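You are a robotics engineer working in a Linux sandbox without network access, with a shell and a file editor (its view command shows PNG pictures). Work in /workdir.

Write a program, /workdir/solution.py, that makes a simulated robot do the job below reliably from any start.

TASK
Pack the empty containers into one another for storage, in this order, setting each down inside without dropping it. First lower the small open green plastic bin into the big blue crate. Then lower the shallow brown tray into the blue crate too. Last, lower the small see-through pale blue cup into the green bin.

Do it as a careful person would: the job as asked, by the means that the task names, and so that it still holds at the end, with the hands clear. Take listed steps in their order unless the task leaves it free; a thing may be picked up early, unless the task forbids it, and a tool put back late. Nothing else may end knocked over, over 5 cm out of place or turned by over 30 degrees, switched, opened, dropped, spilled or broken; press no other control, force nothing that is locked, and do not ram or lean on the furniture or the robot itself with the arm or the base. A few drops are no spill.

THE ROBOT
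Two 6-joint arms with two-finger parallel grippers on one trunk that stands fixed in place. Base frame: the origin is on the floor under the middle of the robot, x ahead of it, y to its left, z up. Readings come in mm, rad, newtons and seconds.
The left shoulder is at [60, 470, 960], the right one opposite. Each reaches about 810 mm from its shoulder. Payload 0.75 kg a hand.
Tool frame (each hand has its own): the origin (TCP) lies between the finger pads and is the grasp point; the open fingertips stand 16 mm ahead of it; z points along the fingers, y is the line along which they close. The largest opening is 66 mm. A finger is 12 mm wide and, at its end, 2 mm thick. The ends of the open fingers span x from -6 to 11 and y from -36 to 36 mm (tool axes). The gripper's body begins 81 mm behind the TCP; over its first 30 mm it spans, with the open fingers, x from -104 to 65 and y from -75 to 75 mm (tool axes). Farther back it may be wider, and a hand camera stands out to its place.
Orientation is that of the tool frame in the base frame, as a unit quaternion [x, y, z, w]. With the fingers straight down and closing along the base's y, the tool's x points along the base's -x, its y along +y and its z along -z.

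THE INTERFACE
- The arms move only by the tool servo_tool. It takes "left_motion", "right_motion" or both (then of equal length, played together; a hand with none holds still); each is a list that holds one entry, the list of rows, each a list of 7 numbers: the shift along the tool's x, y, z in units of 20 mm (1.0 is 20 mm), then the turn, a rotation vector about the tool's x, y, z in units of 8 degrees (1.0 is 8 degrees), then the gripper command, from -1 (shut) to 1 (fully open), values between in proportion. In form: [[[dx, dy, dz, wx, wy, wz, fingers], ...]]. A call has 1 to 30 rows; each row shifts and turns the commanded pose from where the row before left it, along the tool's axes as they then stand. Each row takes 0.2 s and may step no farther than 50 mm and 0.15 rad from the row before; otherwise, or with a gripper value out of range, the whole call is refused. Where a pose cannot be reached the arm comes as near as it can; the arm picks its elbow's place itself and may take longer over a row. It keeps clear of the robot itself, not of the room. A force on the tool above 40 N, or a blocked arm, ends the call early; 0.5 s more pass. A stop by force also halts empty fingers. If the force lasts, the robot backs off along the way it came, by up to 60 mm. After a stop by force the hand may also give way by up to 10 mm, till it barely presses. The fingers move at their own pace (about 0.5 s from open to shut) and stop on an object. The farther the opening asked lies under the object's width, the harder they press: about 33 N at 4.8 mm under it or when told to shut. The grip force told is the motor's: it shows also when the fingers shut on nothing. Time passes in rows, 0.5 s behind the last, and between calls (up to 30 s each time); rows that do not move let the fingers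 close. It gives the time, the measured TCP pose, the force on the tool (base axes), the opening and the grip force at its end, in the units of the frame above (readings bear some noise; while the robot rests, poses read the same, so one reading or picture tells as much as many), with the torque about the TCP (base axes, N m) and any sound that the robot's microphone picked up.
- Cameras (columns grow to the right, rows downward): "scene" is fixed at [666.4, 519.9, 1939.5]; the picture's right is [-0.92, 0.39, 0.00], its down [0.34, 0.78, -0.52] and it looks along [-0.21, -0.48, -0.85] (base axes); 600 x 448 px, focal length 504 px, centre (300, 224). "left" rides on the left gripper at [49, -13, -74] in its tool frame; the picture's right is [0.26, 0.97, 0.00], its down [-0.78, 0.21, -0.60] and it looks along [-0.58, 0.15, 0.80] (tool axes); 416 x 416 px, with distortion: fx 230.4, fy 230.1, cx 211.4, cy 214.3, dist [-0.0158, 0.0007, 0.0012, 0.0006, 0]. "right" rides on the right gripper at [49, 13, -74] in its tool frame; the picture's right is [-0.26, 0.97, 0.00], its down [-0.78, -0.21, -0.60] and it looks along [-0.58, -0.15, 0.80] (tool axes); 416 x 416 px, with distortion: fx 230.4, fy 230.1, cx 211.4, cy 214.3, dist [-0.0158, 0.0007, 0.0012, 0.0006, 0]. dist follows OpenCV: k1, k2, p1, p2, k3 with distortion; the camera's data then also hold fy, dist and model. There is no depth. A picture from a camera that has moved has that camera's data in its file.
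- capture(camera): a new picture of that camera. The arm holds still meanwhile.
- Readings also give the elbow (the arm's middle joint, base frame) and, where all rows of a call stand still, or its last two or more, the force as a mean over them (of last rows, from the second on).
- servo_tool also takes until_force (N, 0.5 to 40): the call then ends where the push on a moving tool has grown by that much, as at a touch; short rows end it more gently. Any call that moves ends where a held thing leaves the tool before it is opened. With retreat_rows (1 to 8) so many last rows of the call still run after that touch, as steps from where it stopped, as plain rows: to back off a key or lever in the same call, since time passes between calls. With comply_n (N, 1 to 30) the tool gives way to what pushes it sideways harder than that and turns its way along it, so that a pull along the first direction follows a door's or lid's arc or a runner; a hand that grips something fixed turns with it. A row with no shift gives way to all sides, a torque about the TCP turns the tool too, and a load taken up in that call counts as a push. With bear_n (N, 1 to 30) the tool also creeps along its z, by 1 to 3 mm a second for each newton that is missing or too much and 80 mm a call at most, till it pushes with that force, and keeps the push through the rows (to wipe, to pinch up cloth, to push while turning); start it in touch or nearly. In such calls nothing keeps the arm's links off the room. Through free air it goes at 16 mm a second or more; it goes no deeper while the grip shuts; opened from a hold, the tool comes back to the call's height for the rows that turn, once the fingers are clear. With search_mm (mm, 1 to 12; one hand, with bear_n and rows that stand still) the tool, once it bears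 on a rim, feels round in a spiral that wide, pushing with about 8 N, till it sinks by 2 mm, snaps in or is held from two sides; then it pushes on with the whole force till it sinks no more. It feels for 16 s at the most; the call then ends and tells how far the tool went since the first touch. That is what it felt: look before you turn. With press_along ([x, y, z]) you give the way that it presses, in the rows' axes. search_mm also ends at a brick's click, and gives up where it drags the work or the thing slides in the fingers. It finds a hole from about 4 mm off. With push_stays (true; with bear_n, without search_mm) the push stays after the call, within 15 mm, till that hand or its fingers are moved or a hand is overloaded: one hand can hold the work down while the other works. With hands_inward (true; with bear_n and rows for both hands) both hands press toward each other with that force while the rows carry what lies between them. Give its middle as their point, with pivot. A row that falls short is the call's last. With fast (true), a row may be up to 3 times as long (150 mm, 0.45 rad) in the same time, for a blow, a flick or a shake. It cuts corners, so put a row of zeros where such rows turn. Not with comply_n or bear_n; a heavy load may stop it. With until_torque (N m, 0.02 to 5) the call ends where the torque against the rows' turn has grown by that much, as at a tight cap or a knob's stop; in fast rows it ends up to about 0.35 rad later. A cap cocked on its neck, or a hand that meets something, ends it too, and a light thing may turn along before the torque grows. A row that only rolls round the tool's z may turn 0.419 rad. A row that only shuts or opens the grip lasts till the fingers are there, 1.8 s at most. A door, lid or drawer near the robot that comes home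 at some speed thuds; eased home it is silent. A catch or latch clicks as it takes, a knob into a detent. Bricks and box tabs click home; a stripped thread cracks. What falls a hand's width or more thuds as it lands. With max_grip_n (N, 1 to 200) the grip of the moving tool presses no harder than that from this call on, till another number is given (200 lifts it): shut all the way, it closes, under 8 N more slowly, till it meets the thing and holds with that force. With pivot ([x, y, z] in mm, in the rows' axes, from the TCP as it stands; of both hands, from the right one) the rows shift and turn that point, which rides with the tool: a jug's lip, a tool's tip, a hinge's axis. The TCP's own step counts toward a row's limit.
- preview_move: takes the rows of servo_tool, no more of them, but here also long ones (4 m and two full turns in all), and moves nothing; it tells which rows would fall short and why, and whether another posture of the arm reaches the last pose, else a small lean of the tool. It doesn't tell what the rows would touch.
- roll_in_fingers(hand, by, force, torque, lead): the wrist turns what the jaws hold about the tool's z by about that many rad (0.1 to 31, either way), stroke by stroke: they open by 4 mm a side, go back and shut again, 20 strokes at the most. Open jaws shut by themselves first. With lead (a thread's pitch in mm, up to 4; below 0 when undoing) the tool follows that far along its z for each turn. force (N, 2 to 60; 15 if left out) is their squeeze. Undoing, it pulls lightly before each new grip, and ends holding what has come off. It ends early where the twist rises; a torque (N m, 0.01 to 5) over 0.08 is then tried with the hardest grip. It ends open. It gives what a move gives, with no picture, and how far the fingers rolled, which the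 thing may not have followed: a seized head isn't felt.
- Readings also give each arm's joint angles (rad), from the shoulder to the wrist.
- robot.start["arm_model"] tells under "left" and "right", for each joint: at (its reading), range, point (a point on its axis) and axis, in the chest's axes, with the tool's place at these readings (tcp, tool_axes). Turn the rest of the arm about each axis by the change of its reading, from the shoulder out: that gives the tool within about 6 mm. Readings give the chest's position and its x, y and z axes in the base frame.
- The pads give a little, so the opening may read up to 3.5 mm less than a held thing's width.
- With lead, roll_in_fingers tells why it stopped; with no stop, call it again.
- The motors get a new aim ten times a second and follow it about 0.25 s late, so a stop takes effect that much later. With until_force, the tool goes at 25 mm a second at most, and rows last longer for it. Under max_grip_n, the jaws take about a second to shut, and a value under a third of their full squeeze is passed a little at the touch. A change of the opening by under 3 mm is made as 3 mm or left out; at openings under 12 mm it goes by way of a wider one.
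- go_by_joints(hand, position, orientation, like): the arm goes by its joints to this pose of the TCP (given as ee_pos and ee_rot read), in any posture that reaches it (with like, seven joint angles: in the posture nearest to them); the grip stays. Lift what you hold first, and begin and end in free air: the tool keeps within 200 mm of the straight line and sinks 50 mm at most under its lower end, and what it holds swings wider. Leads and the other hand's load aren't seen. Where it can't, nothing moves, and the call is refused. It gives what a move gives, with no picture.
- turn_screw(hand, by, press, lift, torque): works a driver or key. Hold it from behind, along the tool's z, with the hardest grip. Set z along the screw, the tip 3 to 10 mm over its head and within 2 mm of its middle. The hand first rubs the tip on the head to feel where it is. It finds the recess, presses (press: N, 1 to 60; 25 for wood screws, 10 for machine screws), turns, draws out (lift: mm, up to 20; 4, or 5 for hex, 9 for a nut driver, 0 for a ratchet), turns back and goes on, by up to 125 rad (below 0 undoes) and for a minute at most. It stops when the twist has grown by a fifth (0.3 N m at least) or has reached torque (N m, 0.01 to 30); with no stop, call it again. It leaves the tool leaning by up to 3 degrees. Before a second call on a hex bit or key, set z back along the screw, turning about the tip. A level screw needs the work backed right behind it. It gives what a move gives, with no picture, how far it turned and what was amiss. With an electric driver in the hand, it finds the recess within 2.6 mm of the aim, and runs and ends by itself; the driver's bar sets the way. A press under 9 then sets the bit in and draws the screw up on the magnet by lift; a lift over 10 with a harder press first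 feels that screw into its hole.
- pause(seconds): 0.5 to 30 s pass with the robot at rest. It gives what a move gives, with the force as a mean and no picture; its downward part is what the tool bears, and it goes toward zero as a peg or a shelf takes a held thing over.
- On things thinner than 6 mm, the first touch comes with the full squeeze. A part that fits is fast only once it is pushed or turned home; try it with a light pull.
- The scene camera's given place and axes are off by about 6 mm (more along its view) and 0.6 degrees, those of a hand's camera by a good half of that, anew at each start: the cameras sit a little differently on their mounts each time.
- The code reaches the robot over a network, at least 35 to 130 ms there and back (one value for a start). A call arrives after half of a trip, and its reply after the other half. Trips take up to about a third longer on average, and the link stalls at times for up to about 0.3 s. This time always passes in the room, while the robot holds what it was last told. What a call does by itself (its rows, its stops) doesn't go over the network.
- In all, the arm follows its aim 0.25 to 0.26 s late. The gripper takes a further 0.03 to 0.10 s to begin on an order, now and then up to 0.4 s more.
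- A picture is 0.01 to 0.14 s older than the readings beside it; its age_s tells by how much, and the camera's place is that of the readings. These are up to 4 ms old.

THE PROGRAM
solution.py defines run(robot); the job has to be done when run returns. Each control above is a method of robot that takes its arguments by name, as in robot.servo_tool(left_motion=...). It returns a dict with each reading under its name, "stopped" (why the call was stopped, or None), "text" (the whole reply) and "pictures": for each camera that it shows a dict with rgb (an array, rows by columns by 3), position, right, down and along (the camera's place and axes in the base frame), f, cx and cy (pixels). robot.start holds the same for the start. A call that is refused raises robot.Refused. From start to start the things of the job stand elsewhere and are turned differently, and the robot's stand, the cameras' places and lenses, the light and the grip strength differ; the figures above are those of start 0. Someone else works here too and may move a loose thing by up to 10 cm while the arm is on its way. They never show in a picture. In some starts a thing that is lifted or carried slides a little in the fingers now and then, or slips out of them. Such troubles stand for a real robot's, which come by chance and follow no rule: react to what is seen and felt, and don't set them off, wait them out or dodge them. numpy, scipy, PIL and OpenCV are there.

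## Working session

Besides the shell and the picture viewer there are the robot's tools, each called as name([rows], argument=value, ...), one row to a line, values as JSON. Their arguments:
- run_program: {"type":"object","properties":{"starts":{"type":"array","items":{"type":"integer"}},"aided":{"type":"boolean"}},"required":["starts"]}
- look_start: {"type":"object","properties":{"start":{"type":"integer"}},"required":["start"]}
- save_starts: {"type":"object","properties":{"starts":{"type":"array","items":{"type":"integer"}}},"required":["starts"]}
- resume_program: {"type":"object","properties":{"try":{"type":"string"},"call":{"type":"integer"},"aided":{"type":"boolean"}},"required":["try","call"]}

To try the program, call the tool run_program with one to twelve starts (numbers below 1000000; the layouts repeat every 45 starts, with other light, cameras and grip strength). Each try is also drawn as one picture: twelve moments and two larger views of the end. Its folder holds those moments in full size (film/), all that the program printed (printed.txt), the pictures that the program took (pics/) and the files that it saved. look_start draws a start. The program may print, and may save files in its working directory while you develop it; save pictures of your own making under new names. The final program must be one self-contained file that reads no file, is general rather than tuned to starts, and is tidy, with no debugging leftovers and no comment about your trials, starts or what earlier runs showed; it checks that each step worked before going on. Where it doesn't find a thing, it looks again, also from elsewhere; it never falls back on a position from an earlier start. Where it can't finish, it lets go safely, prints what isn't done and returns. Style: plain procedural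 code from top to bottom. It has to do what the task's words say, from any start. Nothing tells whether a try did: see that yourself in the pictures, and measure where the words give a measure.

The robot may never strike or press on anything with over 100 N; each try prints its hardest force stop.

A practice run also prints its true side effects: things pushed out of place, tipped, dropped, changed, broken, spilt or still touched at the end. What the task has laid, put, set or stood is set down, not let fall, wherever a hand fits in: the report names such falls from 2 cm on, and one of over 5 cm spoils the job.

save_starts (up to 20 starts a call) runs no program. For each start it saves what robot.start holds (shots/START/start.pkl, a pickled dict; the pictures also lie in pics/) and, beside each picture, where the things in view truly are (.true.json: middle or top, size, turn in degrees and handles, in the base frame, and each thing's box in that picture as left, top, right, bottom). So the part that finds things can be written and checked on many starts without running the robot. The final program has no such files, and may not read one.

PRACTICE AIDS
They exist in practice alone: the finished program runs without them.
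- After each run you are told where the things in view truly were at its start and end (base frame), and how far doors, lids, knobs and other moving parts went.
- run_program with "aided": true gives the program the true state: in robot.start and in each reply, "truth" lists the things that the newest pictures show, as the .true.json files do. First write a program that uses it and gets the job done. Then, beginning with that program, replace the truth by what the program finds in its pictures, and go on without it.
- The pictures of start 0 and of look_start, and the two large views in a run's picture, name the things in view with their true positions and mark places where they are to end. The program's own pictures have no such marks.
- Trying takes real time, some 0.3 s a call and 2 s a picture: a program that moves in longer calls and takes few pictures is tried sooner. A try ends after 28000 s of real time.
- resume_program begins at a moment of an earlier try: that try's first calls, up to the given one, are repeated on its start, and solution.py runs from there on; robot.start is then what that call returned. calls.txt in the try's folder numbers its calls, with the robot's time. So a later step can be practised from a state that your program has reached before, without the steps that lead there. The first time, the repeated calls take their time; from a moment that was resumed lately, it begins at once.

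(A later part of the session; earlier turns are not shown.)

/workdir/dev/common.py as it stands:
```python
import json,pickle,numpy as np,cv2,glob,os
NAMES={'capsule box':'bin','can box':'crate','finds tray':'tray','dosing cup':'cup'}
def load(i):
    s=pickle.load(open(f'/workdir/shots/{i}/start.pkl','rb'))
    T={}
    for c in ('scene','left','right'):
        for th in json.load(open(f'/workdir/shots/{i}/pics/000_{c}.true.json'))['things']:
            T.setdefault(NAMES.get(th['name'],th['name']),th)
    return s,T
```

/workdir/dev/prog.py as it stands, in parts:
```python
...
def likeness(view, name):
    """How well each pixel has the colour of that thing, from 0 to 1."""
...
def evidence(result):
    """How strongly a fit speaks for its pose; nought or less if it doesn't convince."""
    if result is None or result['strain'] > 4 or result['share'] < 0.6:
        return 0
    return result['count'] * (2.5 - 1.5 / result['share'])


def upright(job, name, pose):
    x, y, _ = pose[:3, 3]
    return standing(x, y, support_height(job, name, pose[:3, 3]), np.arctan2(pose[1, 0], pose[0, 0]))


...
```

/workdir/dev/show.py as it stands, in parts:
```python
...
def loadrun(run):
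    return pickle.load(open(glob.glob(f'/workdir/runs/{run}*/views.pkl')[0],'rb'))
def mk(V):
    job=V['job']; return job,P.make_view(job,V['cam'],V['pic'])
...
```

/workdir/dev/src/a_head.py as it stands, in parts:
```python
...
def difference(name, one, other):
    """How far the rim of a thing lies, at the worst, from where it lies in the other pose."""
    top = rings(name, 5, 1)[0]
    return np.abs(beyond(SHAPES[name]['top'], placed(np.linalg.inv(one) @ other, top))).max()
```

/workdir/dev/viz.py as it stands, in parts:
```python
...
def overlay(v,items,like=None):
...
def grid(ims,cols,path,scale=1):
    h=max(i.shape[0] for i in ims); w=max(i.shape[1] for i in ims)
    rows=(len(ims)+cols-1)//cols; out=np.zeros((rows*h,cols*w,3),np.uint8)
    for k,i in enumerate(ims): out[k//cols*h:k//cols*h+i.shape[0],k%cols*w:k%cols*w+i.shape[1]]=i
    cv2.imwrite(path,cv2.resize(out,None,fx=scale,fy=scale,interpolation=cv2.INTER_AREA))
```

```bash
cd /workdir/dev; cat src/f_job.py; cat harness.py; cat sm.sh show.py viz.py
```

```text
# ---------------------------------------------------------------- the job

def look_pose(job, side, point, height=1140.0, slant=16):
    """A high pose whose camera sees the point clear of the fingers, about so many degrees from straight down."""
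    out = point - SHOULDER[side]
    heading = np.arctan2(out[1], out[0])
    slants = np.radians(np.arange(4, 74, 2))
    tools = leaning(vectors(0, 0, height + 0 * slants), heading, slants - np.radians(16))
    eye = (tools @ job['mount'][side])[:, :3, 3]
    back = (eye[:, 2] - point[2]) * np.tan(slants)
    tools = nudged(tools, (point - eye - back[:, None] * unit(out * (1, 1, 0))) * (1, 1, 0))
    radius = (tools[:, :3, 3] - SHOULDER[side]) @ unit(out * (1, 1, 0))
    costs = np.abs(np.degrees(slants) - slant) + 2 * arm_cost(job, side, tools, WIDE_OPEN, []) + np.maximum(230 - radius, 0)
    return tools[costs.argmin()], costs.min()


def look_at(job, side, point, **how):
    job['opening'][side] = WIDE_OPEN
    travel(job, side, look_pose(job, side, point, **how)[0])
    return take_view(job, side)


def find_crate(job):
    """Find the crate with the scene camera, whose picture then sets the common frame."""
    view = take_view(job, 'scene')
    result = detect(job, view, 'crate', (6, 0.01))
    if result is None:
        return False
    adopt_camera(job, view, result['camera'])
    job['where']['crate'] = result['pose']
    for name in GOES_INTO:
        observe(job, view, name)
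    return True


def calibrate(job, side):
    """Learn from the crate's outline how far this arm's readings are off."""
    crate = job['where']['crate']
    for slant, spread in ((60, (12, 0.05)), (35, (5, 0.012))):
        view = look_at(job, side, crate[:3, 3] + 130 * UP, height=1190.0, slant=slant)
        result = fit(job, view, 'crate', likeness(view, 'crate'), crate,
                     np.r_[np.repeat(spread, 3), 0.3, 0.3, 0.3, 0.001, 0.001, 0.001], (30, 20, 12, 8, 5, 3, 3))
        if evidence(result) > 20:
            adopt_camera(job, view, result['camera'])


def locate(job, name):
    """See the thing from nearby: where it is thought to be, else where the scene camera shows it, else anywhere."""
    def seen_near(point):
        costs = {side: look_pose(job, side, point)[1] + 12 * (side in job['parked']) for side in SIDES}
        sides = [side for side in sorted(SIDES, key=costs.get) if costs[side] < min(costs.values()) + 30]
        return any(observe(job, look_at(job, side, point), name) is not None for side in sides)

    if name in job['where'] and seen_near(job['where'][name][:3, 3] + 20 * UP):
        return True
    job['where'].pop(name, None)
    if observe(job, take_view(job, 'scene'), name) is not None and seen_near(job['where'][name][:3, 3] + 20 * UP):
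        return True
    crate = job['where']['crate'][:3, 3]
    toward = 1 if name == 'tray' else -1
    for y in (330, 520, 0, -330, -520):
        for x in (50, -130):
            job['where'].pop(name, None)
            if seen_near(crate + (x, y * toward, 20)):
                return seen_near(job['where'][name][:3, 3] + 20 * UP)
    return False


def pick(job, name, plan):
    side, grasp, pinch = plan['side'], plan['grasp'], PINCH[name]
    pose = job['where'][name]
    way = way_up(job, side, pose @ grasp, WIDE_OPEN, np.zeros((0, 3)), obstacles(job, name, pose[:3, 3]),
                 gaze=pose[:3, 3] + SHAPES[name]['height'] * UP)
    job['opening'][side] = WIDE_OPEN
    travel(job, side, way[-1])
    follow(job, side, way[-2:2:-1])
    moved = observe(job, take_view(job, side), name)
    if moved is None or moved > 20:
        raise Setback('it is not where it was')
    way = [job['where'][name] @ np.linalg.inv(pose) @ tool for tool in way]
    job['opening'][side] = pinch['opening']
    follow(job, side, way[2:0:-1], 12)
    by_touch = name == 'tray'
    touch = sink(job, side, way[0], 16 * by_touch)
    if touch is not None and touch > 10:
        raise Setback('the fingers came down on something')
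    off = np.linalg.inv(job['where'][name] @ grasp) @ tool_now(job, side)
    grasp = grasp @ frame(off[:3, 3] * (1, 0, 1), turn_of(off) * (0, 1, 0))
    set_fingers(job, side, 0)
    if job['reply'][side + '_finger_gap'] < EMPTY_GAP:
        set_fingers(job, side, RELEASE)
        raise Setback('the fingers closed on nothing')
    job['held'] = dict(name=name, side=side, grasp=grasp)
    del job['where'][name]
    rise(job, side)
    take_view(job, side)
    take_view(job, 'scene')


def put(job, name, plan):
    side, grasp, goal = plan['side'], job['held']['grasp'], plan['goal']
    way = way_up(job, side, goal @ grasp, RELEASE, load_of(job, side), obstacles(job, name, goal[:3, 3]))
    travel(job, side, way[-1])
    take_view(job, side)
    view = take_view(job, 'scene')
    if (observe(job, view, 'crate') or 0) > 6:
        raise Setback('the crate is not where it was')
    if name == 'cup' and (observe(job, view, 'bin') or 0) > 10:
        raise Setback('the bin is not where it was')
    follow(job, side, way[-1:4:-1], 16)
    follow(job, side, way[4:0:-1], 12)
    touch = sink(job, side, way[0], 30)
    if touch is not None and touch > 18:
        raise Setback('it came down on something')
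    set_fingers(job, side, RELEASE)
    job['held'], job['where'][name] = None, goal
    rise(job, side)


def pack(job, name):
    for _ in range(6):
        try:
            if not job['held']:
                if not locate(job, name):
                    return False
                if packed(job, name):
                    return True
            plan = choose(job, name)
            if plan is None:
                return False
            if not job['held']:
                pick(job, name, plan)
            put(job, name, plan)
        except Setback as reason:
            print(f'Trying the {name} again: {reason}')
            if job['held'] and job['reply'][job['held']['side'] + '_finger_gap'] < EMPTY_GAP:
                job['held'] = None
    return False


def run(robot):
    start = robot.start
    job = dict(robot=robot, reply=start, where={}, held=None, parked=set(SIDES),
               opening={side: WIDE_OPEN for side in SIDES},
               bias={side: (np.zeros(3), np.zeros(3)) for side in SIDES},
               home={side: reading_of(start, side) for side in SIDES},
               mount={side: np.linalg.inv(reading_of(start, side)) @ camera_pose(start['pictures'][side])
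                      for side in SIDES})
    if not find_crate(job):
        print('Not done: the crate was not found.')
        return
    calibrate(job, 'left')
    locate(job, 'tray')
    calibrate(job, 'right')
    locate(job, 'cup')
    for name in GOES_INTO:
        if not pack(job, name):
            print('Not done:', name)
            break
    for side in SIDES:
        park(job, side)
import sys, pickle, copy, time, numpy as np, cv2, traceback
import prog as P
from viz import overlay
from common import NAMES
np.set_printoptions(precision=1,suppress=True,linewidth=200)
def tpose(t): return P.standing(*t['centre'][:2],t['foot_top_z'][0],np.radians(t['yaw']))
def run(robot):
    out=open('dev.txt','w'); S=dict(n=0,truth={},views=[],job=None)
    def log(*a): print(*a,file=out,flush=True)
    class R:
        start=robot.start
        def __getattr__(s,k):
            def call(**kw):
                r=getattr(robot,k)(**kw); S['n']+=1
                if k=='capture':
                    S['truth']={NAMES.get(t['name']):t for t in r.get('truth') or []}; S['pic']=r['pictures'][kw['camera']]
                return r
            return call
    def wrap(name,after=None,before=None):
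        f=getattr(P,name)
        def g(*a,**k):
            if before: before(*a,**k)
            r=f(*a,**k)
            if after: after(r,*a,**k)
            return r
        setattr(P,name,g)
    def snap(job): return copy.deepcopy({k:v for k,v in job.items() if k not in('robot','reply')})|dict(reply={k:v for k,v in job['reply'].items() if k!='pictures'})
    def a_view(v,job,cam):
        S['job']=job; v['id']=len(S['views']); S['views'].append(dict(cam=cam,pic=S['pic'],job=snap(job),truth=S['truth'],call=S['n'])); v['truth']=S['truth']
        h=job['held']; x=''
        if h and h['name'] in S['truth']:
            t=S['truth'][h['name']]; e=P.tool_now(job,h['side'])@np.linalg.inv(h['grasp']); c=P.placed(e,P.SHAPES[h['name']]['height']/2*P.UP[None])[0]
            x=f"held exp-true {c-t['centre']-S.get('off',0)} tilt {np.degrees(np.arccos(e[2,2])):.0f}/{t['tilt']}"
        log(f"#{S['n']} view{v['id']} {cam} {x}")
    wrap('take_view',a_view)
    def fmt(r): return 'None' if r is None else f"n{r['count']} s{r['share']:.2f} st{r['strain']:.1f} ev{P.evidence(r):.0f}"
    def a_detect(r,job,v,name,*a,**k):
        t=v.get('truth',{}).get(name); x=''
        if r and t:
            if name=='crate' and 'off' not in S: S['off']=r['pose'][:3,3]-tpose(t)[:3,3]
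            x=f"est-true {r['pose'][:3,3]-tpose(t)[:3,3]-S.get('off',0)} yaw {(np.degrees(np.arctan2(r['pose'][1,0],r['pose'][0,0]))-t['yaw']+90)%180-90:.0f}"
        elif t: x=f"true {t['centre']} tilt {t['tilt']}"
        log(f"    {name} {fmt(r)} {r['pose'][:3,3] if r else ''} {x}")
    wrap('detect',a_detect)
    wrap('adopt_camera',lambda r,job,v,c: v['camera']!='scene' and log('      bias',job['bias'][v['camera']][0]-S.get('off',0),np.degrees(job['bias'][v['camera']][1])))
    def a_move(r,job,side,way,step=25,**k):
        t=P.tool_now(job,side); rp=job['reply']
        log(f"#{S['n']} t{rp['time']} {side[0]} to {way[-1][:3,3].round()} err {t[:3,3]-way[-1][:3,3]} rot {np.degrees(P.turn_of(t@np.linalg.inv(way[-1])))} F {np.round(rp[side+'_force'])} gap {rp[side+'_finger_gap']} {'TOUCH ' if k else ''}{(r or '')[:110]}")
    wrap('move',a_move)
    wrap('sink',lambda r,*a: log('  touch at',r))
    wrap('set_fingers',lambda r,job,side,o: log(f"#{S['n']} fingers {o} -> {job['reply'][side+'_finger_gap']}"))
    def a_choose(o,job,name):
        if o is None: return log('PLAN none')
        tool=o['goal']@o['grasp']; th=P.obstacles(job,name,o['goal'][:3,3]); pts,rad,sl=P.arm_points(job,o['side'],tool,22)
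        log(f"PLAN {name} {o['side']} cost {o['cost']:.0f} tilt {np.degrees(np.arccos(-o['grasp'][2,2])):.0f} grasp {o['grasp'][:3,3]} goal {o['goal'][:3,3]} clear {P.clearance(pts,th,rad):.0f}/{P.clearance(P.placed(o['goal'],P.skeleton(name)),th):.0f}")
    wrap('choose',a_choose)
    for n in ('pick','put','locate','calibrate','pack'): wrap(n,before=lambda job,x,*a,n=n,**k: log('==',n,x))
    t0=time.time()
    try: P.run(R())
    finally:
        pickle.dump(S['views'],open('views.pkl','wb')); print('calls',S['n'],'real',round(time.time()-t0))
#!/bin/bash
# short digest of dev logs
for d in /workdir/runs/$1_*; do echo "--- $(basename $d)"; grep -E "PLAN|touch at|held|fingers 0|None  true|None *$|stopped|blocked" $d/dev.txt | grep -vE "view[0-9]+ (left|right) held" | sed -E 's/ rot \[[^]]*\]//; s/ grasp \[.*goal \[[^]]*\]//; s/(touch at -?[0-9]+)\.[0-9]+/\1/; s/#[0-9]+ (view[0-9]+) scene held exp-true/\1/; s/#[0-9]+ fingers 0 ->/gap/; s/ +/ /g' | tr '\n' ';' | sed 's/PLAN/\n/g' | cut -c1-${2:-260}; echo; done
import sys,pickle,glob
from viz import *
def loadrun(run):
    return pickle.load(open(glob.glob(f'/workdir/runs/{run}*/views.pkl')[0],'rb'))
def mk(V):
    job=V['job']; return job,P.make_view(job,V['cam'],V['pic'])
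if __name__=='__main__':
    Vs=loadrun(sys.argv[1]); ims=[]
    for k in sys.argv[2:]:
        job,v=mk(Vs[int(k)]); it=[(n,p,None,(0,255,255)) for n,p in job['where'].items()]
        h=job['held']
        if h: it.append((h['name'],P.tool_now(job,h['side'])@np.linalg.inv(h['grasp']),None,(255,0,255)))
        im=overlay(v,it); cv2.putText(im,k,(5,20),0,.7,(0,0,255),2); ims.append(im)
    grid(ims,3,'v.png',1 if len(ims)<=6 else .8)
import numpy as np, cv2
import prog as P
def overlay(v,items,like=None):
    im=v['image'][...,::-1].clip(0,255).astype(np.uint8).copy()
    if like is not None: im=cv2.cvtColor((like*255).astype(np.uint8),cv2.COLOR_GRAY2BGR)
    h=v['hidden']>0; im[h]=(im[h]*.6+np.array([0,0,90])).astype(np.uint8)
    for n,pose,cam,col in items:
        top,foot,_=P.rings(n,12,2)
        px,d=P.project(v,P.placed(pose,top),cam)
        for u in px[d>5]: cv2.circle(im,tuple(np.clip(u,-999,999).round().astype(int)),1,col,-1)
    return im
def grid(ims,cols,path,scale=1):
    h=max(i.shape[0] for i in ims); w=max(i.shape[1] for i in ims)
    rows=(len(ims)+cols-1)//cols; out=np.zeros((rows*h,cols*w,3),np.uint8)
    for k,i in enumerate(ims): out[k//cols*h:k//cols*h+i.shape[0],k%cols*w:k%cols*w+i.shape[1]]=i
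    cv2.imwrite(path,cv2.resize(out,None,fx=scale,fy=scale,interpolation=cv2.INTER_AREA))
```

```bash
cd /workdir/dev; ls ../runs | tail -20; ./sm.sh 009; echo; cat ../runs/009_start2/dev.txt | cut -c1-170 | head -70
```

```text
003_start2
004_start8
005_start1
005_start32
005_start9
006_start32
007_start1
008_start1
009_start2
009_start23
009_start3
009_start5
009_start7
009_start9
--- 009_start2
 tray None true [540.0, 380.0, 921.0] tilt 0; cup None true [606.0, -196.0, 939.0] tilt 0; tray None true [540.0, 380.0, 921.0] tilt 0; tray None true [540.0, 380.0, 921.0] tilt 0; cup None true [606.0, -196.0, 939.0] tilt 0;
 bin right cost 30 tilt 27 clear 10/27; bin None true [447.0, -314.0, 935.0] tilt 0;
 bin right cost 30 tilt 24 clear 10/27; bin None true [447.0, -314.0, 935.0] tilt 0;
 bin right cost 31 tilt 27 clear 11/24; bin None true [447.0, -314.0, 935.0] tilt 0;
 bin right cost 32 tilt 27 clear 11/22; bin None true [447.0, -314.0, 935.0] tilt 0;
 bin right cost 29 tilt 27 clear 11/25; bin None true [447.0, -314.0, 935.0] tilt 0;
 bin right cost 29 tilt 24 clear 11/28; bin None true [447.0, -314.0, 935.0] tilt 0;

--- 009_start23

 bin right cost 0 tilt 0 clear 35/36; bin None true [411.0, -661.0, 935.0] tilt 0;
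 bin right cost 1 tilt 0 clear 49/36; touch at None;gap 2.5;view12 [-0.7 11.5 4.6] tilt 2/2;view14 [-5.6 10.8 1.9] tilt 11/10; touch at 1;
 tray right cost 99 tilt 27 clear 31/34; touch at 3;gap 0.0;
 tray right cost 90 tilt 27 clear 31/34; touch at 4;gap 1.9;view21 [-9.3 5.8 3.3] tilt 11/11;view23 [ -6.1 -12.1 -6.7] tilt 14/19; touch at -7;
 cup right cost 4 tilt 13 clear 27/24; cup None true [593.0, -566.0, 939.0] tilt 0;
 cup right cost 5 tilt 11 clear 25/24; cup None true [612.0, -519.0, 939.0] tilt 0;
 cup right cost 6 tilt 18 clear 27/24; cup None true [612.0, -519.0, 939.0] tilt 0;
 cup right cost 5 tilt 11 clear 27/23; cup None true [612.0, -519.0, 939.0] tilt 0;
 cup right cost 5 tilt 11 clear 26/24; cup None true [612.0, -519.0, 939.0] tilt 0;
 cup right cost 5 tilt 11 clear 27/23; cup None true [612.0, -519.0, 939.0] tilt 0;

--- 009_start3

 bin right cost 2 tilt 21 clear 38/37; touch at None;gap 2.2;view10 [-3.6 -0.8 1.4] tilt 1/2;view12 [-3. 0.6 0.4] tilt 10/10; touch at 0;
 tray left cost 8 tilt 15 clear 27/38; touch at 1;gap 1.9;view17 [-5. 0.1 3.6] tilt 1/2;view19 [-4.1 3.3 -0.2] tilt 14/14; touch at 0;
 cup right cost 6 tilt 28 clear 30/27; cup None true [573.0, -345.0, 939.0] tilt 0;
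 cup right cost 6 tilt 28 clear 30/27; cup None true [573.0, -345.0, 939.0] tilt 0;
 cup right cost 6 tilt 28 clear 30/27; cup None true [573.0, -345.0, 939.0] tilt 0;
 cup right cost 6 tilt 28 clear 30/27; cup None true [573.0, -345.0, 939.0] tilt 0;
 cup right cost 6 tilt 28 clear 30/26; cup None true [573.0, -345.0, 939.0] tilt 0;
 cup right cost 6 tilt 28 clear 30/26; cup None true [573.0, -345.0, 939.0] tilt 0;

--- 009_start5
 tray None true [476.0, 317.0, 921.0] tilt 0; tray None true [476.0, 317.0, 921.0] tilt 0;
 bin right cost 2 tilt 15 clear 32/36; touch at None;gap 0.0;
 bin right cost 2 tilt 21 clear 31/49; touch at None;gap 2.2;view14 [-0.1 2.8 4.1] tilt 2/1;view16 [-1.9 0.6 7.8] tilt 7/5; touch at 4;
 tray left cost 6 tilt 0 clear 34/38; touch at 2;gap 2.2;view21 [ 9.2 -2.4 -1.4] tilt 3/4;view23 [ 4.8 6.8 -0.7] tilt 5/3; touch at -4;
 cup right cost 5 tilt 23 clear 30/28; cup None true [592.0, -275.0, 939.0] tilt 0;
 cup right cost 5 tilt 23 clear 29/27; cup None true [592.0, -275.0, 939.0] tilt 0;
 cup right cost 5 tilt 23 clear 29/29; cup None true [592.0, -275.0, 939.0] tilt 0;
 cup right cost 5 tilt 23 clear 30/28; cup None true [592.0, -275.0, 939.0] tilt 0;
 cup right cost 5 tilt 23 clear 30/28; cup None true [592.0, -275.0, 939.0] tilt 0;
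 cup right cost 5 tilt 23 clear 29/27; cup None true [592.0, -275.0, 939.0] tilt 0;

--- 009_start7
 tray None true [411.0, 371.0, 921.0] tilt 0; tray None true [411.0, 371.0, 921.0] tilt 0;
 bin right cost 7 tilt 27 clear 25/33; bin None true [372.0, -280.0, 935.0] tilt 0;
 bin right cost 7 tilt 27 clear 25/33; bin None true [372.0, -280.0, 935.0] tilt 0;
 bin right cost 8 tilt 21 clear 29/34; touch at None;gap 2.2;view16 [-3.7 4.2 7.4] tilt 1/1;view18 [-1.2 -1.2 3.9] tilt 11/12; touch at 6;
 tray left cost 1 tilt 9 clear 31/33; touch at 2;gap 3.0;view23 [-1. 5.9 -5.7] tilt 2/6;view25 [ 3.4 -3.3 2.3] tilt 17/17; touch at 1;
 cup right cost 16 tilt 34 clear 20/21; touch at None;gap 5.2;view30 [1.6 5.8 1.2] tilt 5/13;view32 [3.9 4.2 0.9] tilt 15/23; bin None true [564.0, -6.0, 943.0] tilt 0; touch at 1;

--- 009_start9
 tray None true [471.0, 363.0, 921.0] tilt 0;
 bin right cost 6 tilt 21 clear 28/34;#23 t32.1 r to [ 339. -315. 965.] err [ 5.6 2.2 13.5] F [-0. -0. 6.] gap 40.0 stopped in row 3 (right hand): the force on the tool passed its limit at 40 N (the readings are from after the;
 bin right cost 6 tilt 21 clear 30/33; touch at None;gap 2.2;view13 [-2.7 -0.5 1. ] tilt 1/1;view15 [-0.3 -1.7 -0.7] tilt 11/11; touch at 0;
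 tray left cost 2 tilt 12 clear 31/34; touch at -4;gap 2.2;view20 [6.9 7.2 5.5] tilt 1/2;view22 [-6. -6.4 2.7] tilt 12/12; touch at 4;
 cup right cost 8 tilt 28 clear 26/26; touch at None;gap 4.4;view27 [-2.5 -1.4 0.5] tilt 2/7;view29 [-0.1 -4.5 1.3] tilt 15/20; touch at 0;


#1 view0 scene 
    crate n95 s0.99 st0.6 ev94 [570.8  83.2 911.7] est-true [0. 0. 0.] yaw -0
    bin n79 s0.82 st0.2 ev53 [ 450.9 -308.8  911.8] est-true [1.1 4.  4.1] yaw 1
    tray None  true [540.0, 380.0, 921.0] tilt 0
    cup None  true [606.0, -196.0, 939.0] tilt 0
== calibrate left
#2 t7.2 l to [ 416.  216. 1190.] err [-1.8  2.   0.8] rot [ 0.4 -0.1  0.3] F [-4.  4.  0.] gap 66.1 
#3 view1 left 
      bias [10.2 -2.  -5.6] [-0.1  2.7  3.6]
#4 t8.2 l to [ 461.  182. 1190.] err [ 0.   0.3 -3.3] rot [-0.   0.1 -0.3] F [-11.   9. -12.] gap 66.1 
#5 view2 left 
      bias [10.4 -0.2 -6. ] [-0.2  2.8  3.5]
== locate tray
#6 view3 scene 
    tray None  true [540.0, 380.0, 921.0] tilt 0
#7 t13.6 l to [ 550.  433. 1140.] err [ 0.4 -3.8  0.8] rot [-0.4  0.1 -0.3] F [-22.   2. -16.] gap 66.1 
#8 view4 left 
    tray None  true [540.0, 380.0, 921.0] tilt 0
#9 t15.7 l to [ 411.  430. 1140.] err [ 7.5  0.1 -5.9] rot [0.2 0.6 0.6] F [15. -1.  9.] gap 66.1 
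#10 view5 left 
    tray n61 s0.86 st0.6 ev46 [543.6 378.1 912.7] est-true [ 0.8 -3.2  1. ] yaw 0
      bias [10.4 -0.2 -6. ] [0.2 3.4 3.5]
#11 t17.8 l to [ 515.  396. 1140.] err [-8.2  1.1  6.7] rot [-0.1 -0.5  0. ] F [-21.   5. -17.] gap 66.1 
#12 view6 left 
    tray n83 s0.86 st0.3 ev64 [544.8 377.2 913.3] est-true [ 2.  -4.   1.5] yaw -0
      bias [10.4 -0.2 -6. ] [0.4 3.6 3.5]
== calibrate right
#13 t20.3 l to [ 300.  470. 1158.] err [ 7.4 -1.1 -1.1] rot [-0.   0.  -0.6] F [11. -1.  9.] gap 66.1 
#14 t23.9 r to [ 441.  -77. 1190.] err [-0.1 -1.2 -4.5] rot [-0.9  0.2 -0.4] F [-13. -15. -14.] gap 66.1 
#15 view7 right 
      bias [-3.2  3.7  5.9] [-2.3  0.6  5. ]
#16 t24.8 r to [ 452.  -64. 1190.] err [0.1 1.1 0.4] rot [0.5 0.1 0.1] F [-14. -16. -16.] gap 66.1 
#17 view8 right 
      bias [-3.   4.5  6.1] [-2.5  0.5  5. ]
== locate cup
#18 view9 scene 
    cup None  true [606.0, -196.0, 939.0] tilt 0
#19 t27.4 r to [ 533. -296. 1140.] err [1.4 4.5 3.7] rot [ 0.4 -0.7  0.5] F [-6. -2. -3.] gap 66.1 
#20 view10 right 
    cup n80 s0.94 st0.8 ev72 [ 600.8 -197.   916. ] est-true [-8.  -2.2  8.3] yaw -64
#21 t28.5 r to [ 520. -252. 1140.] err [-0.5 -3.4 -1.4] rot [-0.2  0.3 -0.2] F [-20. -10. -15.] gap 66.1 
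#22 view11 right 
    cup n88 s0.88 st0.6 ev70 [ 602.2 -195.8  914.9] est-true [-6.6 -1.   7.2] yaw -55
== pack bin
== locate bin
#23 t30.2 r to [ 425. -333. 1140.] err [ 8.2  5.4 -7.8] rot [-0.1  0.9  0.3] F [19.  8. 10.] gap 66.1 
#24 view12 right 
    bin n77 s1.00 st2.1 ev77 [ 441.4 -317.   922.3] est-true [-8.4 -4.2 14.6] yaw -2
      bias [-3.   4.5  6. ] [-2.9  0.4  5. ]
PLAN bin right cost 30 tilt 27 grasp [-79.  10.  35.] goal [558.8  15.2 915.8] clear 10/27
== pick bin
#25 t35.9 r to [ 364. -334. 1119.] err [-2.8 -4.1  2.4] rot [-0.3  0.1 -0.3] F [16.  2.  9.] gap 66.1 
#26 t37.2 r to [ 364. -334. 1035.] err [-1.5 -1.9  8.4] rot [ 0.3 -1.3  0.2] F [ 3. -1.  6.] gap 66.1 
#27 view13 right 
    bin None  true [447.0, -314.0, 935.0] tilt 0
== locate bin
#28 t39.1 r to [ 362. -336. 1078.] err [-0.9  1.1 -9.3] rot [0.  1.1 0.1] F [-6. -2. -9.] gap 66.1 
#29 t41.1 r to [ 362. -336. 1120.] err [ 1.  -0.1 -3. ] rot [-0.4  0.6 -0.3] F [ -3.  -0. -10.] gap 66.1 
#30 t44.1 r to [ 418. -340. 1140.] err [-3.5 -0.2 10.5] rot [ 0.7 -1.2  0.3] F [-15.  -7. -14.] gap 66.1 
#31 view14 right 
    bin n83 s1.00 st2.0 ev83 [ 441.6 -317.8  921.9] est-true [-8.2 -5.  14.2] yaw -2
      bias [-3.   4.5  5.9] [-3.1  0.5  5. ]
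PLAN bin right cost 30 tilt 24 grasp [-79.  10.  35.] goal [556.3  11.  915.8] clear 10/27
== pick bin
#32 t49.9 r to [ 364. -335. 1119.] err [ 5.   1.6 -5.3] rot [-1.   0.9 -0.5] F [16.  3.  8.] gap 66.1 
#33 t51.3 r to [ 364. -335. 1034.] err [-1.1  0.4  6.3] rot [ 0.5 -1.   0.5] F [8. 1. 6.] gap 66.1 
#34 view15 right 
    bin None  true [447.0, -314.0, 935.0] tilt 0
== locate bin
#35 t53.1 r to [ 363. -335. 1076.] err [-0.8  0.3 -9.5] rot [0.  1.1 0.3] F [-2.  0. -8.] gap 66.1 
```

```bash
cd /workdir/dev; cat > t8.py <<'E'
import sys
from show import *
ims=[]
for spec in sys.argv[1:]:
    run,k,name=spec.split(':')
    V=loadrun(run)[int(k)]; job,v=mk(V)
    like=P.likeness(v,name); known=job['where'].get(name)
    spread=np.r_[np.repeat((0.5,0.02),3),100,100,5,.004,.004,.6]
    r=P.fit(job,v,name,like,P.upright(job,name,known),spread)
    print(spec,None if r is None else (r['count'],round(r['share'],2),round(r['strain'],1),P.evidence(r),P.difference(name,known,r['pose']),r['change'].round(2)))
    it=[(name,known,None,(0,255,255))]+([(name,r['pose'],r['camera'],(0,0,255))] if r else [])
    ims+= [overlay(v,it),overlay(v,it,like)]
grid(ims,4,'v.png',1)
E
grep -n -B1 "None  true" ../runs/009_start{3,5,23,7}/dev.txt | grep view | cut -c1-60 | head -40
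```

```text
../runs/009_start3/dev.txt-137-#87 view22 right 
../runs/009_start3/dev.txt-149-#94 view24 right 
../runs/009_start3/dev.txt-161-#101 view26 right 
../runs/009_start3/dev.txt-173-#108 view28 right 
../runs/009_start3/dev.txt-185-#115 view30 right 
../runs/009_start3/dev.txt-197-#122 view32 right 
../runs/009_start5/dev.txt-14-#6 view3 scene 
../runs/009_start5/dev.txt-166-#106 view26 right 
../runs/009_start5/dev.txt-178-#113 view28 right 
../runs/009_start5/dev.txt-190-#120 view30 right 
../runs/009_start5/dev.txt-202-#127 view32 right 
../runs/009_start5/dev.txt-214-#134 view34 right 
../runs/009_start5/dev.txt-226-#141 view36 right 
../runs/009_start23/dev.txt-40-#19 view8 right 
../runs/009_start23/dev.txt-169-#106 view26 right 
../runs/009_start23/dev.txt-181-#113 view28 right 
../runs/009_start23/dev.txt-193-#120 view30 right 
../runs/009_start23/dev.txt-205-#127 view32 right 
../runs/009_start23/dev.txt-217-#134 view34 right 
../runs/009_start23/dev.txt-229-#141 view36 right 
../runs/009_start7/dev.txt-14-#6 view3 scene 
../runs/009_start7/dev.txt-46-#22 view10 right 
../runs/009_start7/dev.txt-59-#29 view12 right 
```

```bash
cd /workdir/dev; python3 t8.py 009_start2:13:bin 009_start7:10:bin 009_start3:22:cup 009_start5:26:cup 009_start23:28:cup 009_start23:8:bin
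```

```text
Traceback (most recent call last):
  File "/workdir/dev/t8.py", line 9, in <module>
    r=P.fit(job,v,name,like,P.upright(job,name,known),spread)
                            ~~~~~~~~~^^^^^^^^^^^^^^^^
  File "/workdir/dev/prog.py", line 471, in upright
    x, y, _ = pose[:3, 3]
              ~~~~^^^^^^^
TypeError: 'NoneType' object is not subscriptable
```

View /workdir/dev/v.png

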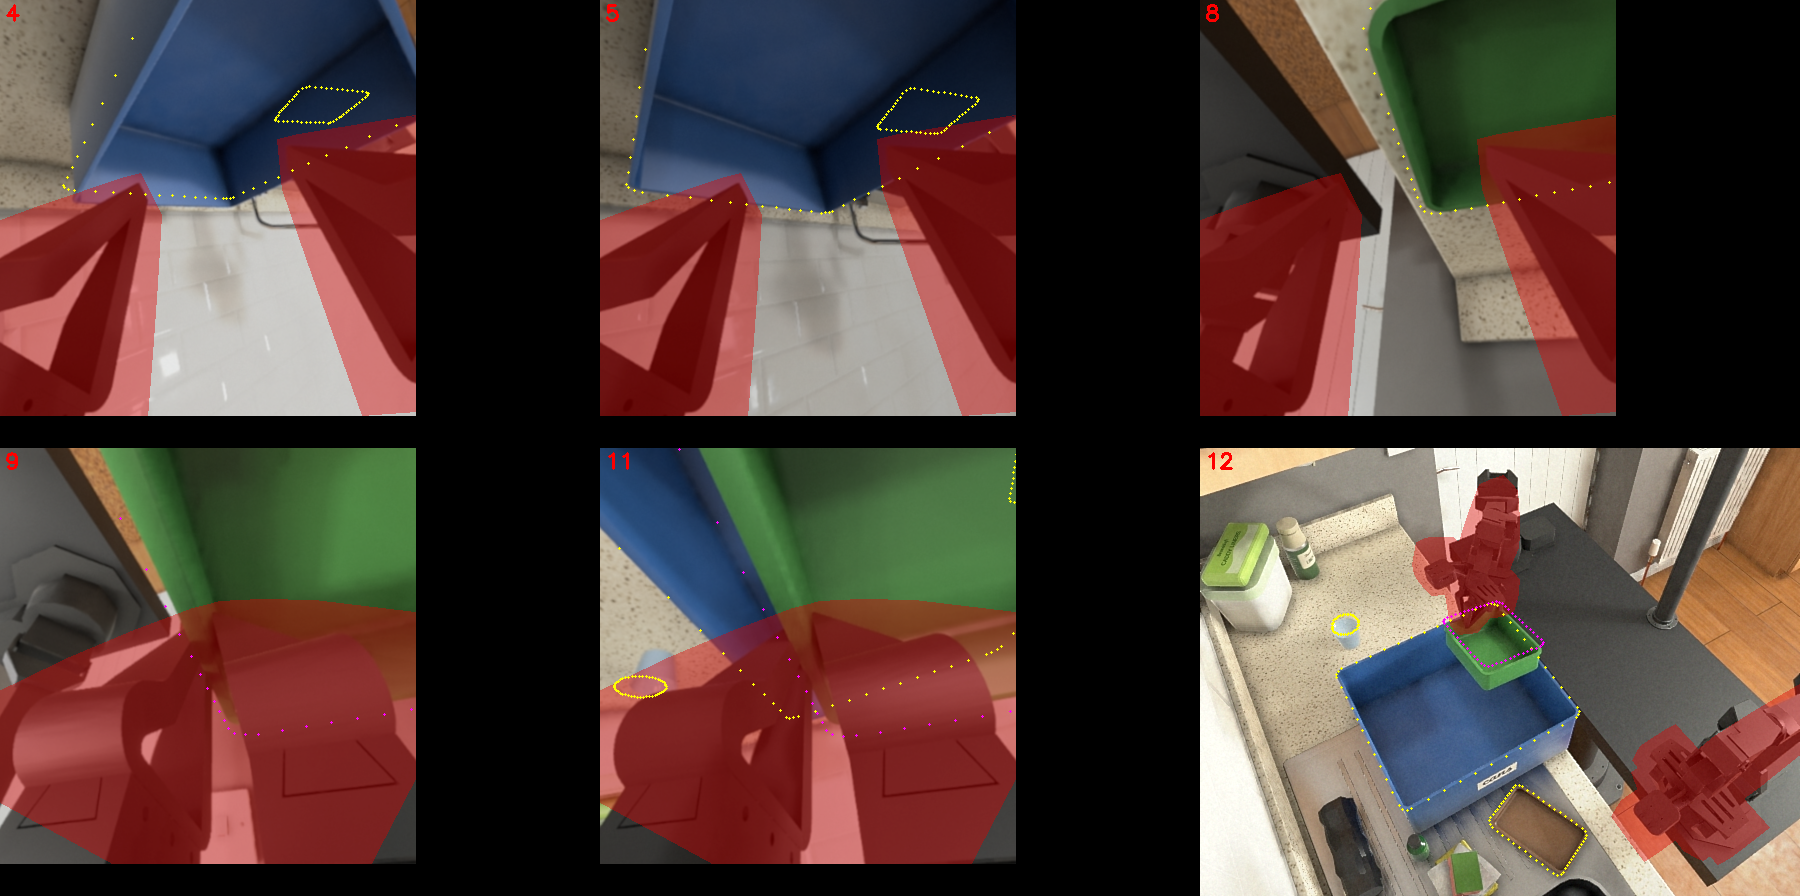

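```bash
cd /workdir/dev; sed -i "s#glob.glob(f'/workdir/runs/{run}\*/views.pkl')\[0\]#f'/workdir/runs/{run}/views.pkl'#" show.py; python3 t8.py 009_start2:13:bin 009_start7:10:bin 009_start3:22:cup 009_start5:26:cup 009_start23:28:cup 009_start23:8:bin
```

```text
009_start2:13:bin (25, np.float64(0.62), np.float64(0.6), np.float64(2.500000000000002), np.float64(23.53231592101058), array([-0.000e+00,  0.000e+00,  0.000e+00,  1.000e-02, -1.000e-02,
        0.000e+00, -4.260e+00, -2.322e+01, -1.000e-01, -0.000e+00,
        0.000e+00,  0.000e+00]))
009_start7:10:bin (44, np.float64(0.72), np.float64(0.9), np.float64(18.5), np.float64(11.129849997098738), array([ 0.000e+00, -0.000e+00, -5.000e-02, -2.000e-02, -0.000e+00,
       -0.000e+00,  1.082e+01,  7.600e-01,  4.530e+00,  0.000e+00,
       -0.000e+00, -1.000e-02]))
009_start3:22:cup (66, np.float64(0.66), np.float64(0.3), np.float64(15.000000000000016), np.float64(5.007294043742256), array([ 0.  , -0.  , -0.01, -0.  ,  0.  , -0.  , -1.74,  4.71,  1.3 ,
        0.  , -0.  ,  0.06]))
009_start5:26:cup (66, np.float64(0.66), np.float64(0.7), np.float64(15.000000000000016), np.float64(6.25155461383293), array([-0.  ,  0.  ,  0.01, -0.01,  0.  , -0.  ,  6.17,  1.37, -0.77,
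        0.  , -0.  ,  0.07]))
009_start23:28:cup (60, np.float64(0.6), np.float64(0.9), np.float64(0.0), np.float64(5.767440148318492), array([ 0.  , -0.  , -0.02, -0.  , -0.02,  0.  , -4.27,  3.94,  1.61,
       -0.  ,  0.  , -0.36]))
009_start23:8:bin (17, np.float64(0.55), np.float64(0.1), 0, np.float64(6.496544356904053), array([ 0.  , -0.  , -0.  ,  0.  , -0.  ,  0.  ,  0.11,  5.08,  0.  ,
       -0.  ,  0.  , -0.02]))
```

View /workdir/dev/v.png

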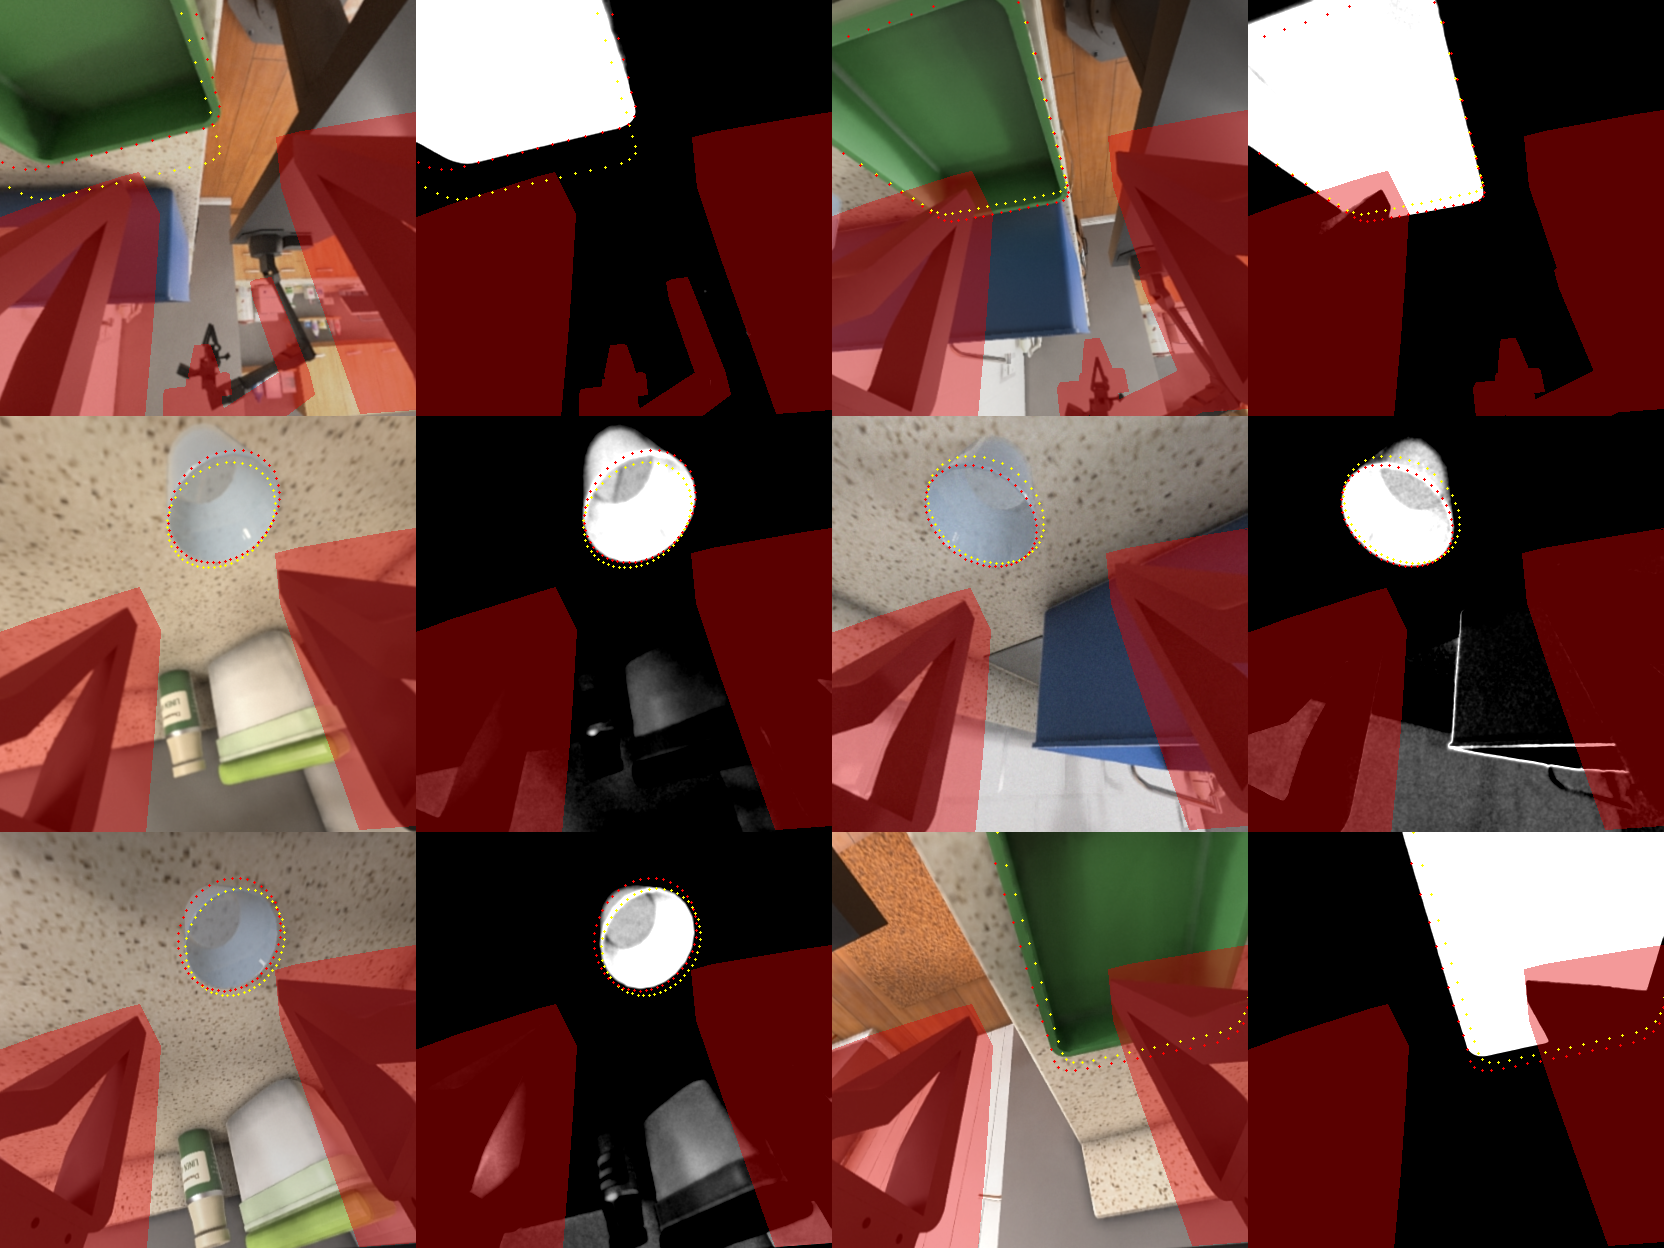

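```bash
cd /workdir/dev; cat kin.py | head -60; python3 - <<'E'
from common import *
import pickle,numpy as np
np.set_printoptions(precision=3,suppress=True,linewidth=200)
s=pickle.load(open('/workdir/shots/1/start.pkl','rb'))
print(s.keys())
for side in ('left','right'):
    m=s['arm_model'][side]
    print(type(m), m.keys() if isinstance(m,dict) else '')
    print(m)
E
```

```text
import numpy as np
UPPER,FORE,HAND=305.9,300.0,199.7
BENT=np.arctan2(59.55,300)
SH={'left':np.array([60.,470,960]),'right':np.array([60.,-470,960])}
def ik(side,p,R):
    """vectorised; returns elbow,wrist,slack(mm),q"""
    sh=SH[side]
    w=p-HAND*R[...,2]
    d=w-sh
    r=np.hypot(d[...,0],d[...,1]); L=np.hypot(r,d[...,2])
    az=np.arctan2(d[...,1],d[...,0])
    Lc=np.clip(L,100,UPPER+FORE-1e-3)
    a=np.arccos((UPPER**2+Lc**2-FORE**2)/(2*UPPER*Lc))
    el=np.arctan2(d[...,2],r)+a
    e=sh+UPPER*np.stack([np.cos(el)*np.cos(az),np.cos(el)*np.sin(az),np.sin(el)],-1)
    f=w-e; f/=np.linalg.norm(f,axis=-1,keepdims=True)
    s=np.stack([-np.sin(az),np.cos(az),0*az],-1)
    dn=np.cross(s,f)
    z=R[...,2]
    q5=np.arccos(np.clip((z*f).sum(-1),-1,1))
    q4=np.arctan2((z*s).sum(-1),(z*dn).sum(-1))
    ax=np.cross(f,z); ax/=np.linalg.norm(ax,axis=-1,keepdims=True)+1e-9
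    q6=np.arctan2(-(R[...,0]*ax).sum(-1),(R[...,1]*ax).sum(-1))
    return e,w,L,np.stack([az,np.pi/2-el-BENT,q4,q5,q6],-1)
def boxpts(x,y,z,step=18):
    g=[np.linspace(a,b,max(2,int(np.ceil((b-a)/step))+1)) for a,b in (x,y,z)]
    P=np.stack(np.meshgrid(*g,indexing='ij'),-1).reshape(-1,3)
    edge=sum(((P[:,i]==g[i][0])|(P[:,i]==g[i][-1])).astype(int) for i in range(3))
    return P[edge>=2]
def hand_pts(side,gap):
    cy=13 if side=='right' else -13
    P=[boxpts((-20,20),(-76,76),(-100,-72),26),boxpts((33,63),(cy-13,cy+13),(-90,-66),40),boxpts((-110,-58),(-22,22),(-138,-95),45),boxpts((-42,33),(-18,18),(-135,-75),40)]
    for z,w,t in((14,9,2),(-15,20,15),(-55,32,28)):
        P.append([(sx*w,sy*(gap/2+t),z) for sx in(-1,1) for sy in(-1,1)])
    P=np.vstack(P)
    P=np.c_[P,np.zeros(len(P))]
    return np.vstack([P,[(0,0,z,36) for z in(-150,-175,-200)]])
def body(side,p,R,gap):
    e,w,L,q=ik(side,p,R)
    H=hand_pts(side,gap)
    P=p[...,None,:]+np.einsum('...ij,nj->...ni',R,H[:,:3])
    t=np.linspace(0.08,0.8,10)
    A=w[...,None,:]+t[:,None]*(e-w)[...,None,:]
    return np.concatenate([P,A],-2),np.r_[H[:,3],np.where(t<.5,30,18)],L,q
def rrect(x,y,a,b,r):
    qx=np.abs(x)-a+r; qy=np.abs(y)-b+r
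    return np.hypot(np.maximum(qx,0),np.maximum(qy,0))+np.minimum(np.maximum(qx,qy),0)-r
def comb(a,b): return np.hypot(np.maximum(a,0),np.maximum(b,0))+np.minimum(np.maximum(a,b),0)
def local(P,c,yaw):
    d=P[...,:2]-c[:2]; co,si=np.cos(yaw),np.sin(yaw)
    return d[...,0]*co+d[...,1]*si,-d[...,0]*si+d[...,1]*co
def frame(phi,th):
    y=np.stack([-np.sin(phi),np.cos(phi),0*phi],-1)
    z=np.stack([np.cos(phi)*np.sin(th),np.sin(phi)*np.sin(th),-np.cos(th)],-1)
    return np.stack([np.cross(y,z),y,z],-1)
dict_keys(['stopped', 'text', 'time', 'left_ee_pos', 'left_ee_rot', 'left_force', 'left_wrist_torque', 'left_finger_gap', 'left_gripper_force', 'left_joint angles', 'left_elbow', 'right_ee_pos', 'right_ee_rot', 'right_force', 'right_wrist_torque', 'right_finger_gap', 'right_gripper_force', 'right_joint angles', 'right_elbow', 'chest position', 'chest axes', 'pictures', 'arm_model'])
<class 'dict'> dict_keys(['at', 'range', 'point', 'axis', 'slides', 'tcp', 'tool_axes'])
{'at': [0.00262, -0.33632, 0.0, 1.58424, -0.00175, 1.90084, 0.0014], 'range': [[-3.05433, 3.05433], [-1.81514, 1.22173], [0.0, 0.0], [0.03491, 3.10669], [-3.05433, 3.05433], [-1.8326, 2.19911], [-3.05433, 3.05433]], 'point': [[60.0, 470.0, -48.1], [60.0, 470.0, 0.0], [60.0, 470.0, 0.0], [17.2, 470.1, 302.8], [206.9, 469.6, 366.3], [301.7, 469.4, 398.0], [301.0, 469.5, 293.3]], 'axis': [[0.0, 0.0, -1.0], [0.0026, 1.0, 0.0], [0.0, 0.0, 0.0], [0.0026, 1.0, 0.0], [-0.9484, 0.0025, -0.3172], [0.002, 1.0, 0.0017], [0.0073, -0.0017, 1.0]], 'slides': [False, False, False, False, False, False, False], 'tcp': [300.4, 469.7, 198.3], 'tool_axes': [[-1.0, -0.0003, 0.0065], [-0.0002, 1.0, 0.0017], [-0.0065, 0.0017, -1.0]]}
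<class 'dict'> dict_keys(['at', 'range', 'point', 'axis', 'slides', 'tcp', 'tool_axes'])
{'at': [-0.00035, -0.33493, 0.0, 1.58354, -0.00209, 1.90119, -0.00384], 'range': [[-3.05433, 3.05433], [-1.81514, 1.22173], [0.0, 0.0], [0.03491, 3.10669], [-3.05433, 3.05433], [-1.8326, 2.19911], [-3.05433, 3.05433]], 'point': [[60.0, -470.0, -48.0], [60.0, -470.0, 0.0], [60.0, -470.0, 0.0], [17.6, -470.0, 302.9], [207.4, -470.1, 366.2], [302.2, -470.1, 397.9], [301.4, -470.3, 293.1]], 'axis': [[0.0, 0.0, 1.0], [0.0004, 1.0, 0.0], [0.0, 0.0, 0.0], [0.0004, 1.0, 0.0], [0.9486, -0.0004, 0.3166], [0.0011, 1.0, -0.002], [-0.0082, -0.002, -1.0]], 'slides': [False, False, False, False, False, False, False], 'tcp': [300.7, -470.5, 198.1], 'tool_axes': [[-1.0, -0.0019, 0.0074], [-0.002, 1.0, -0.002], [-0.0074, -0.002, -1.0]]}
```

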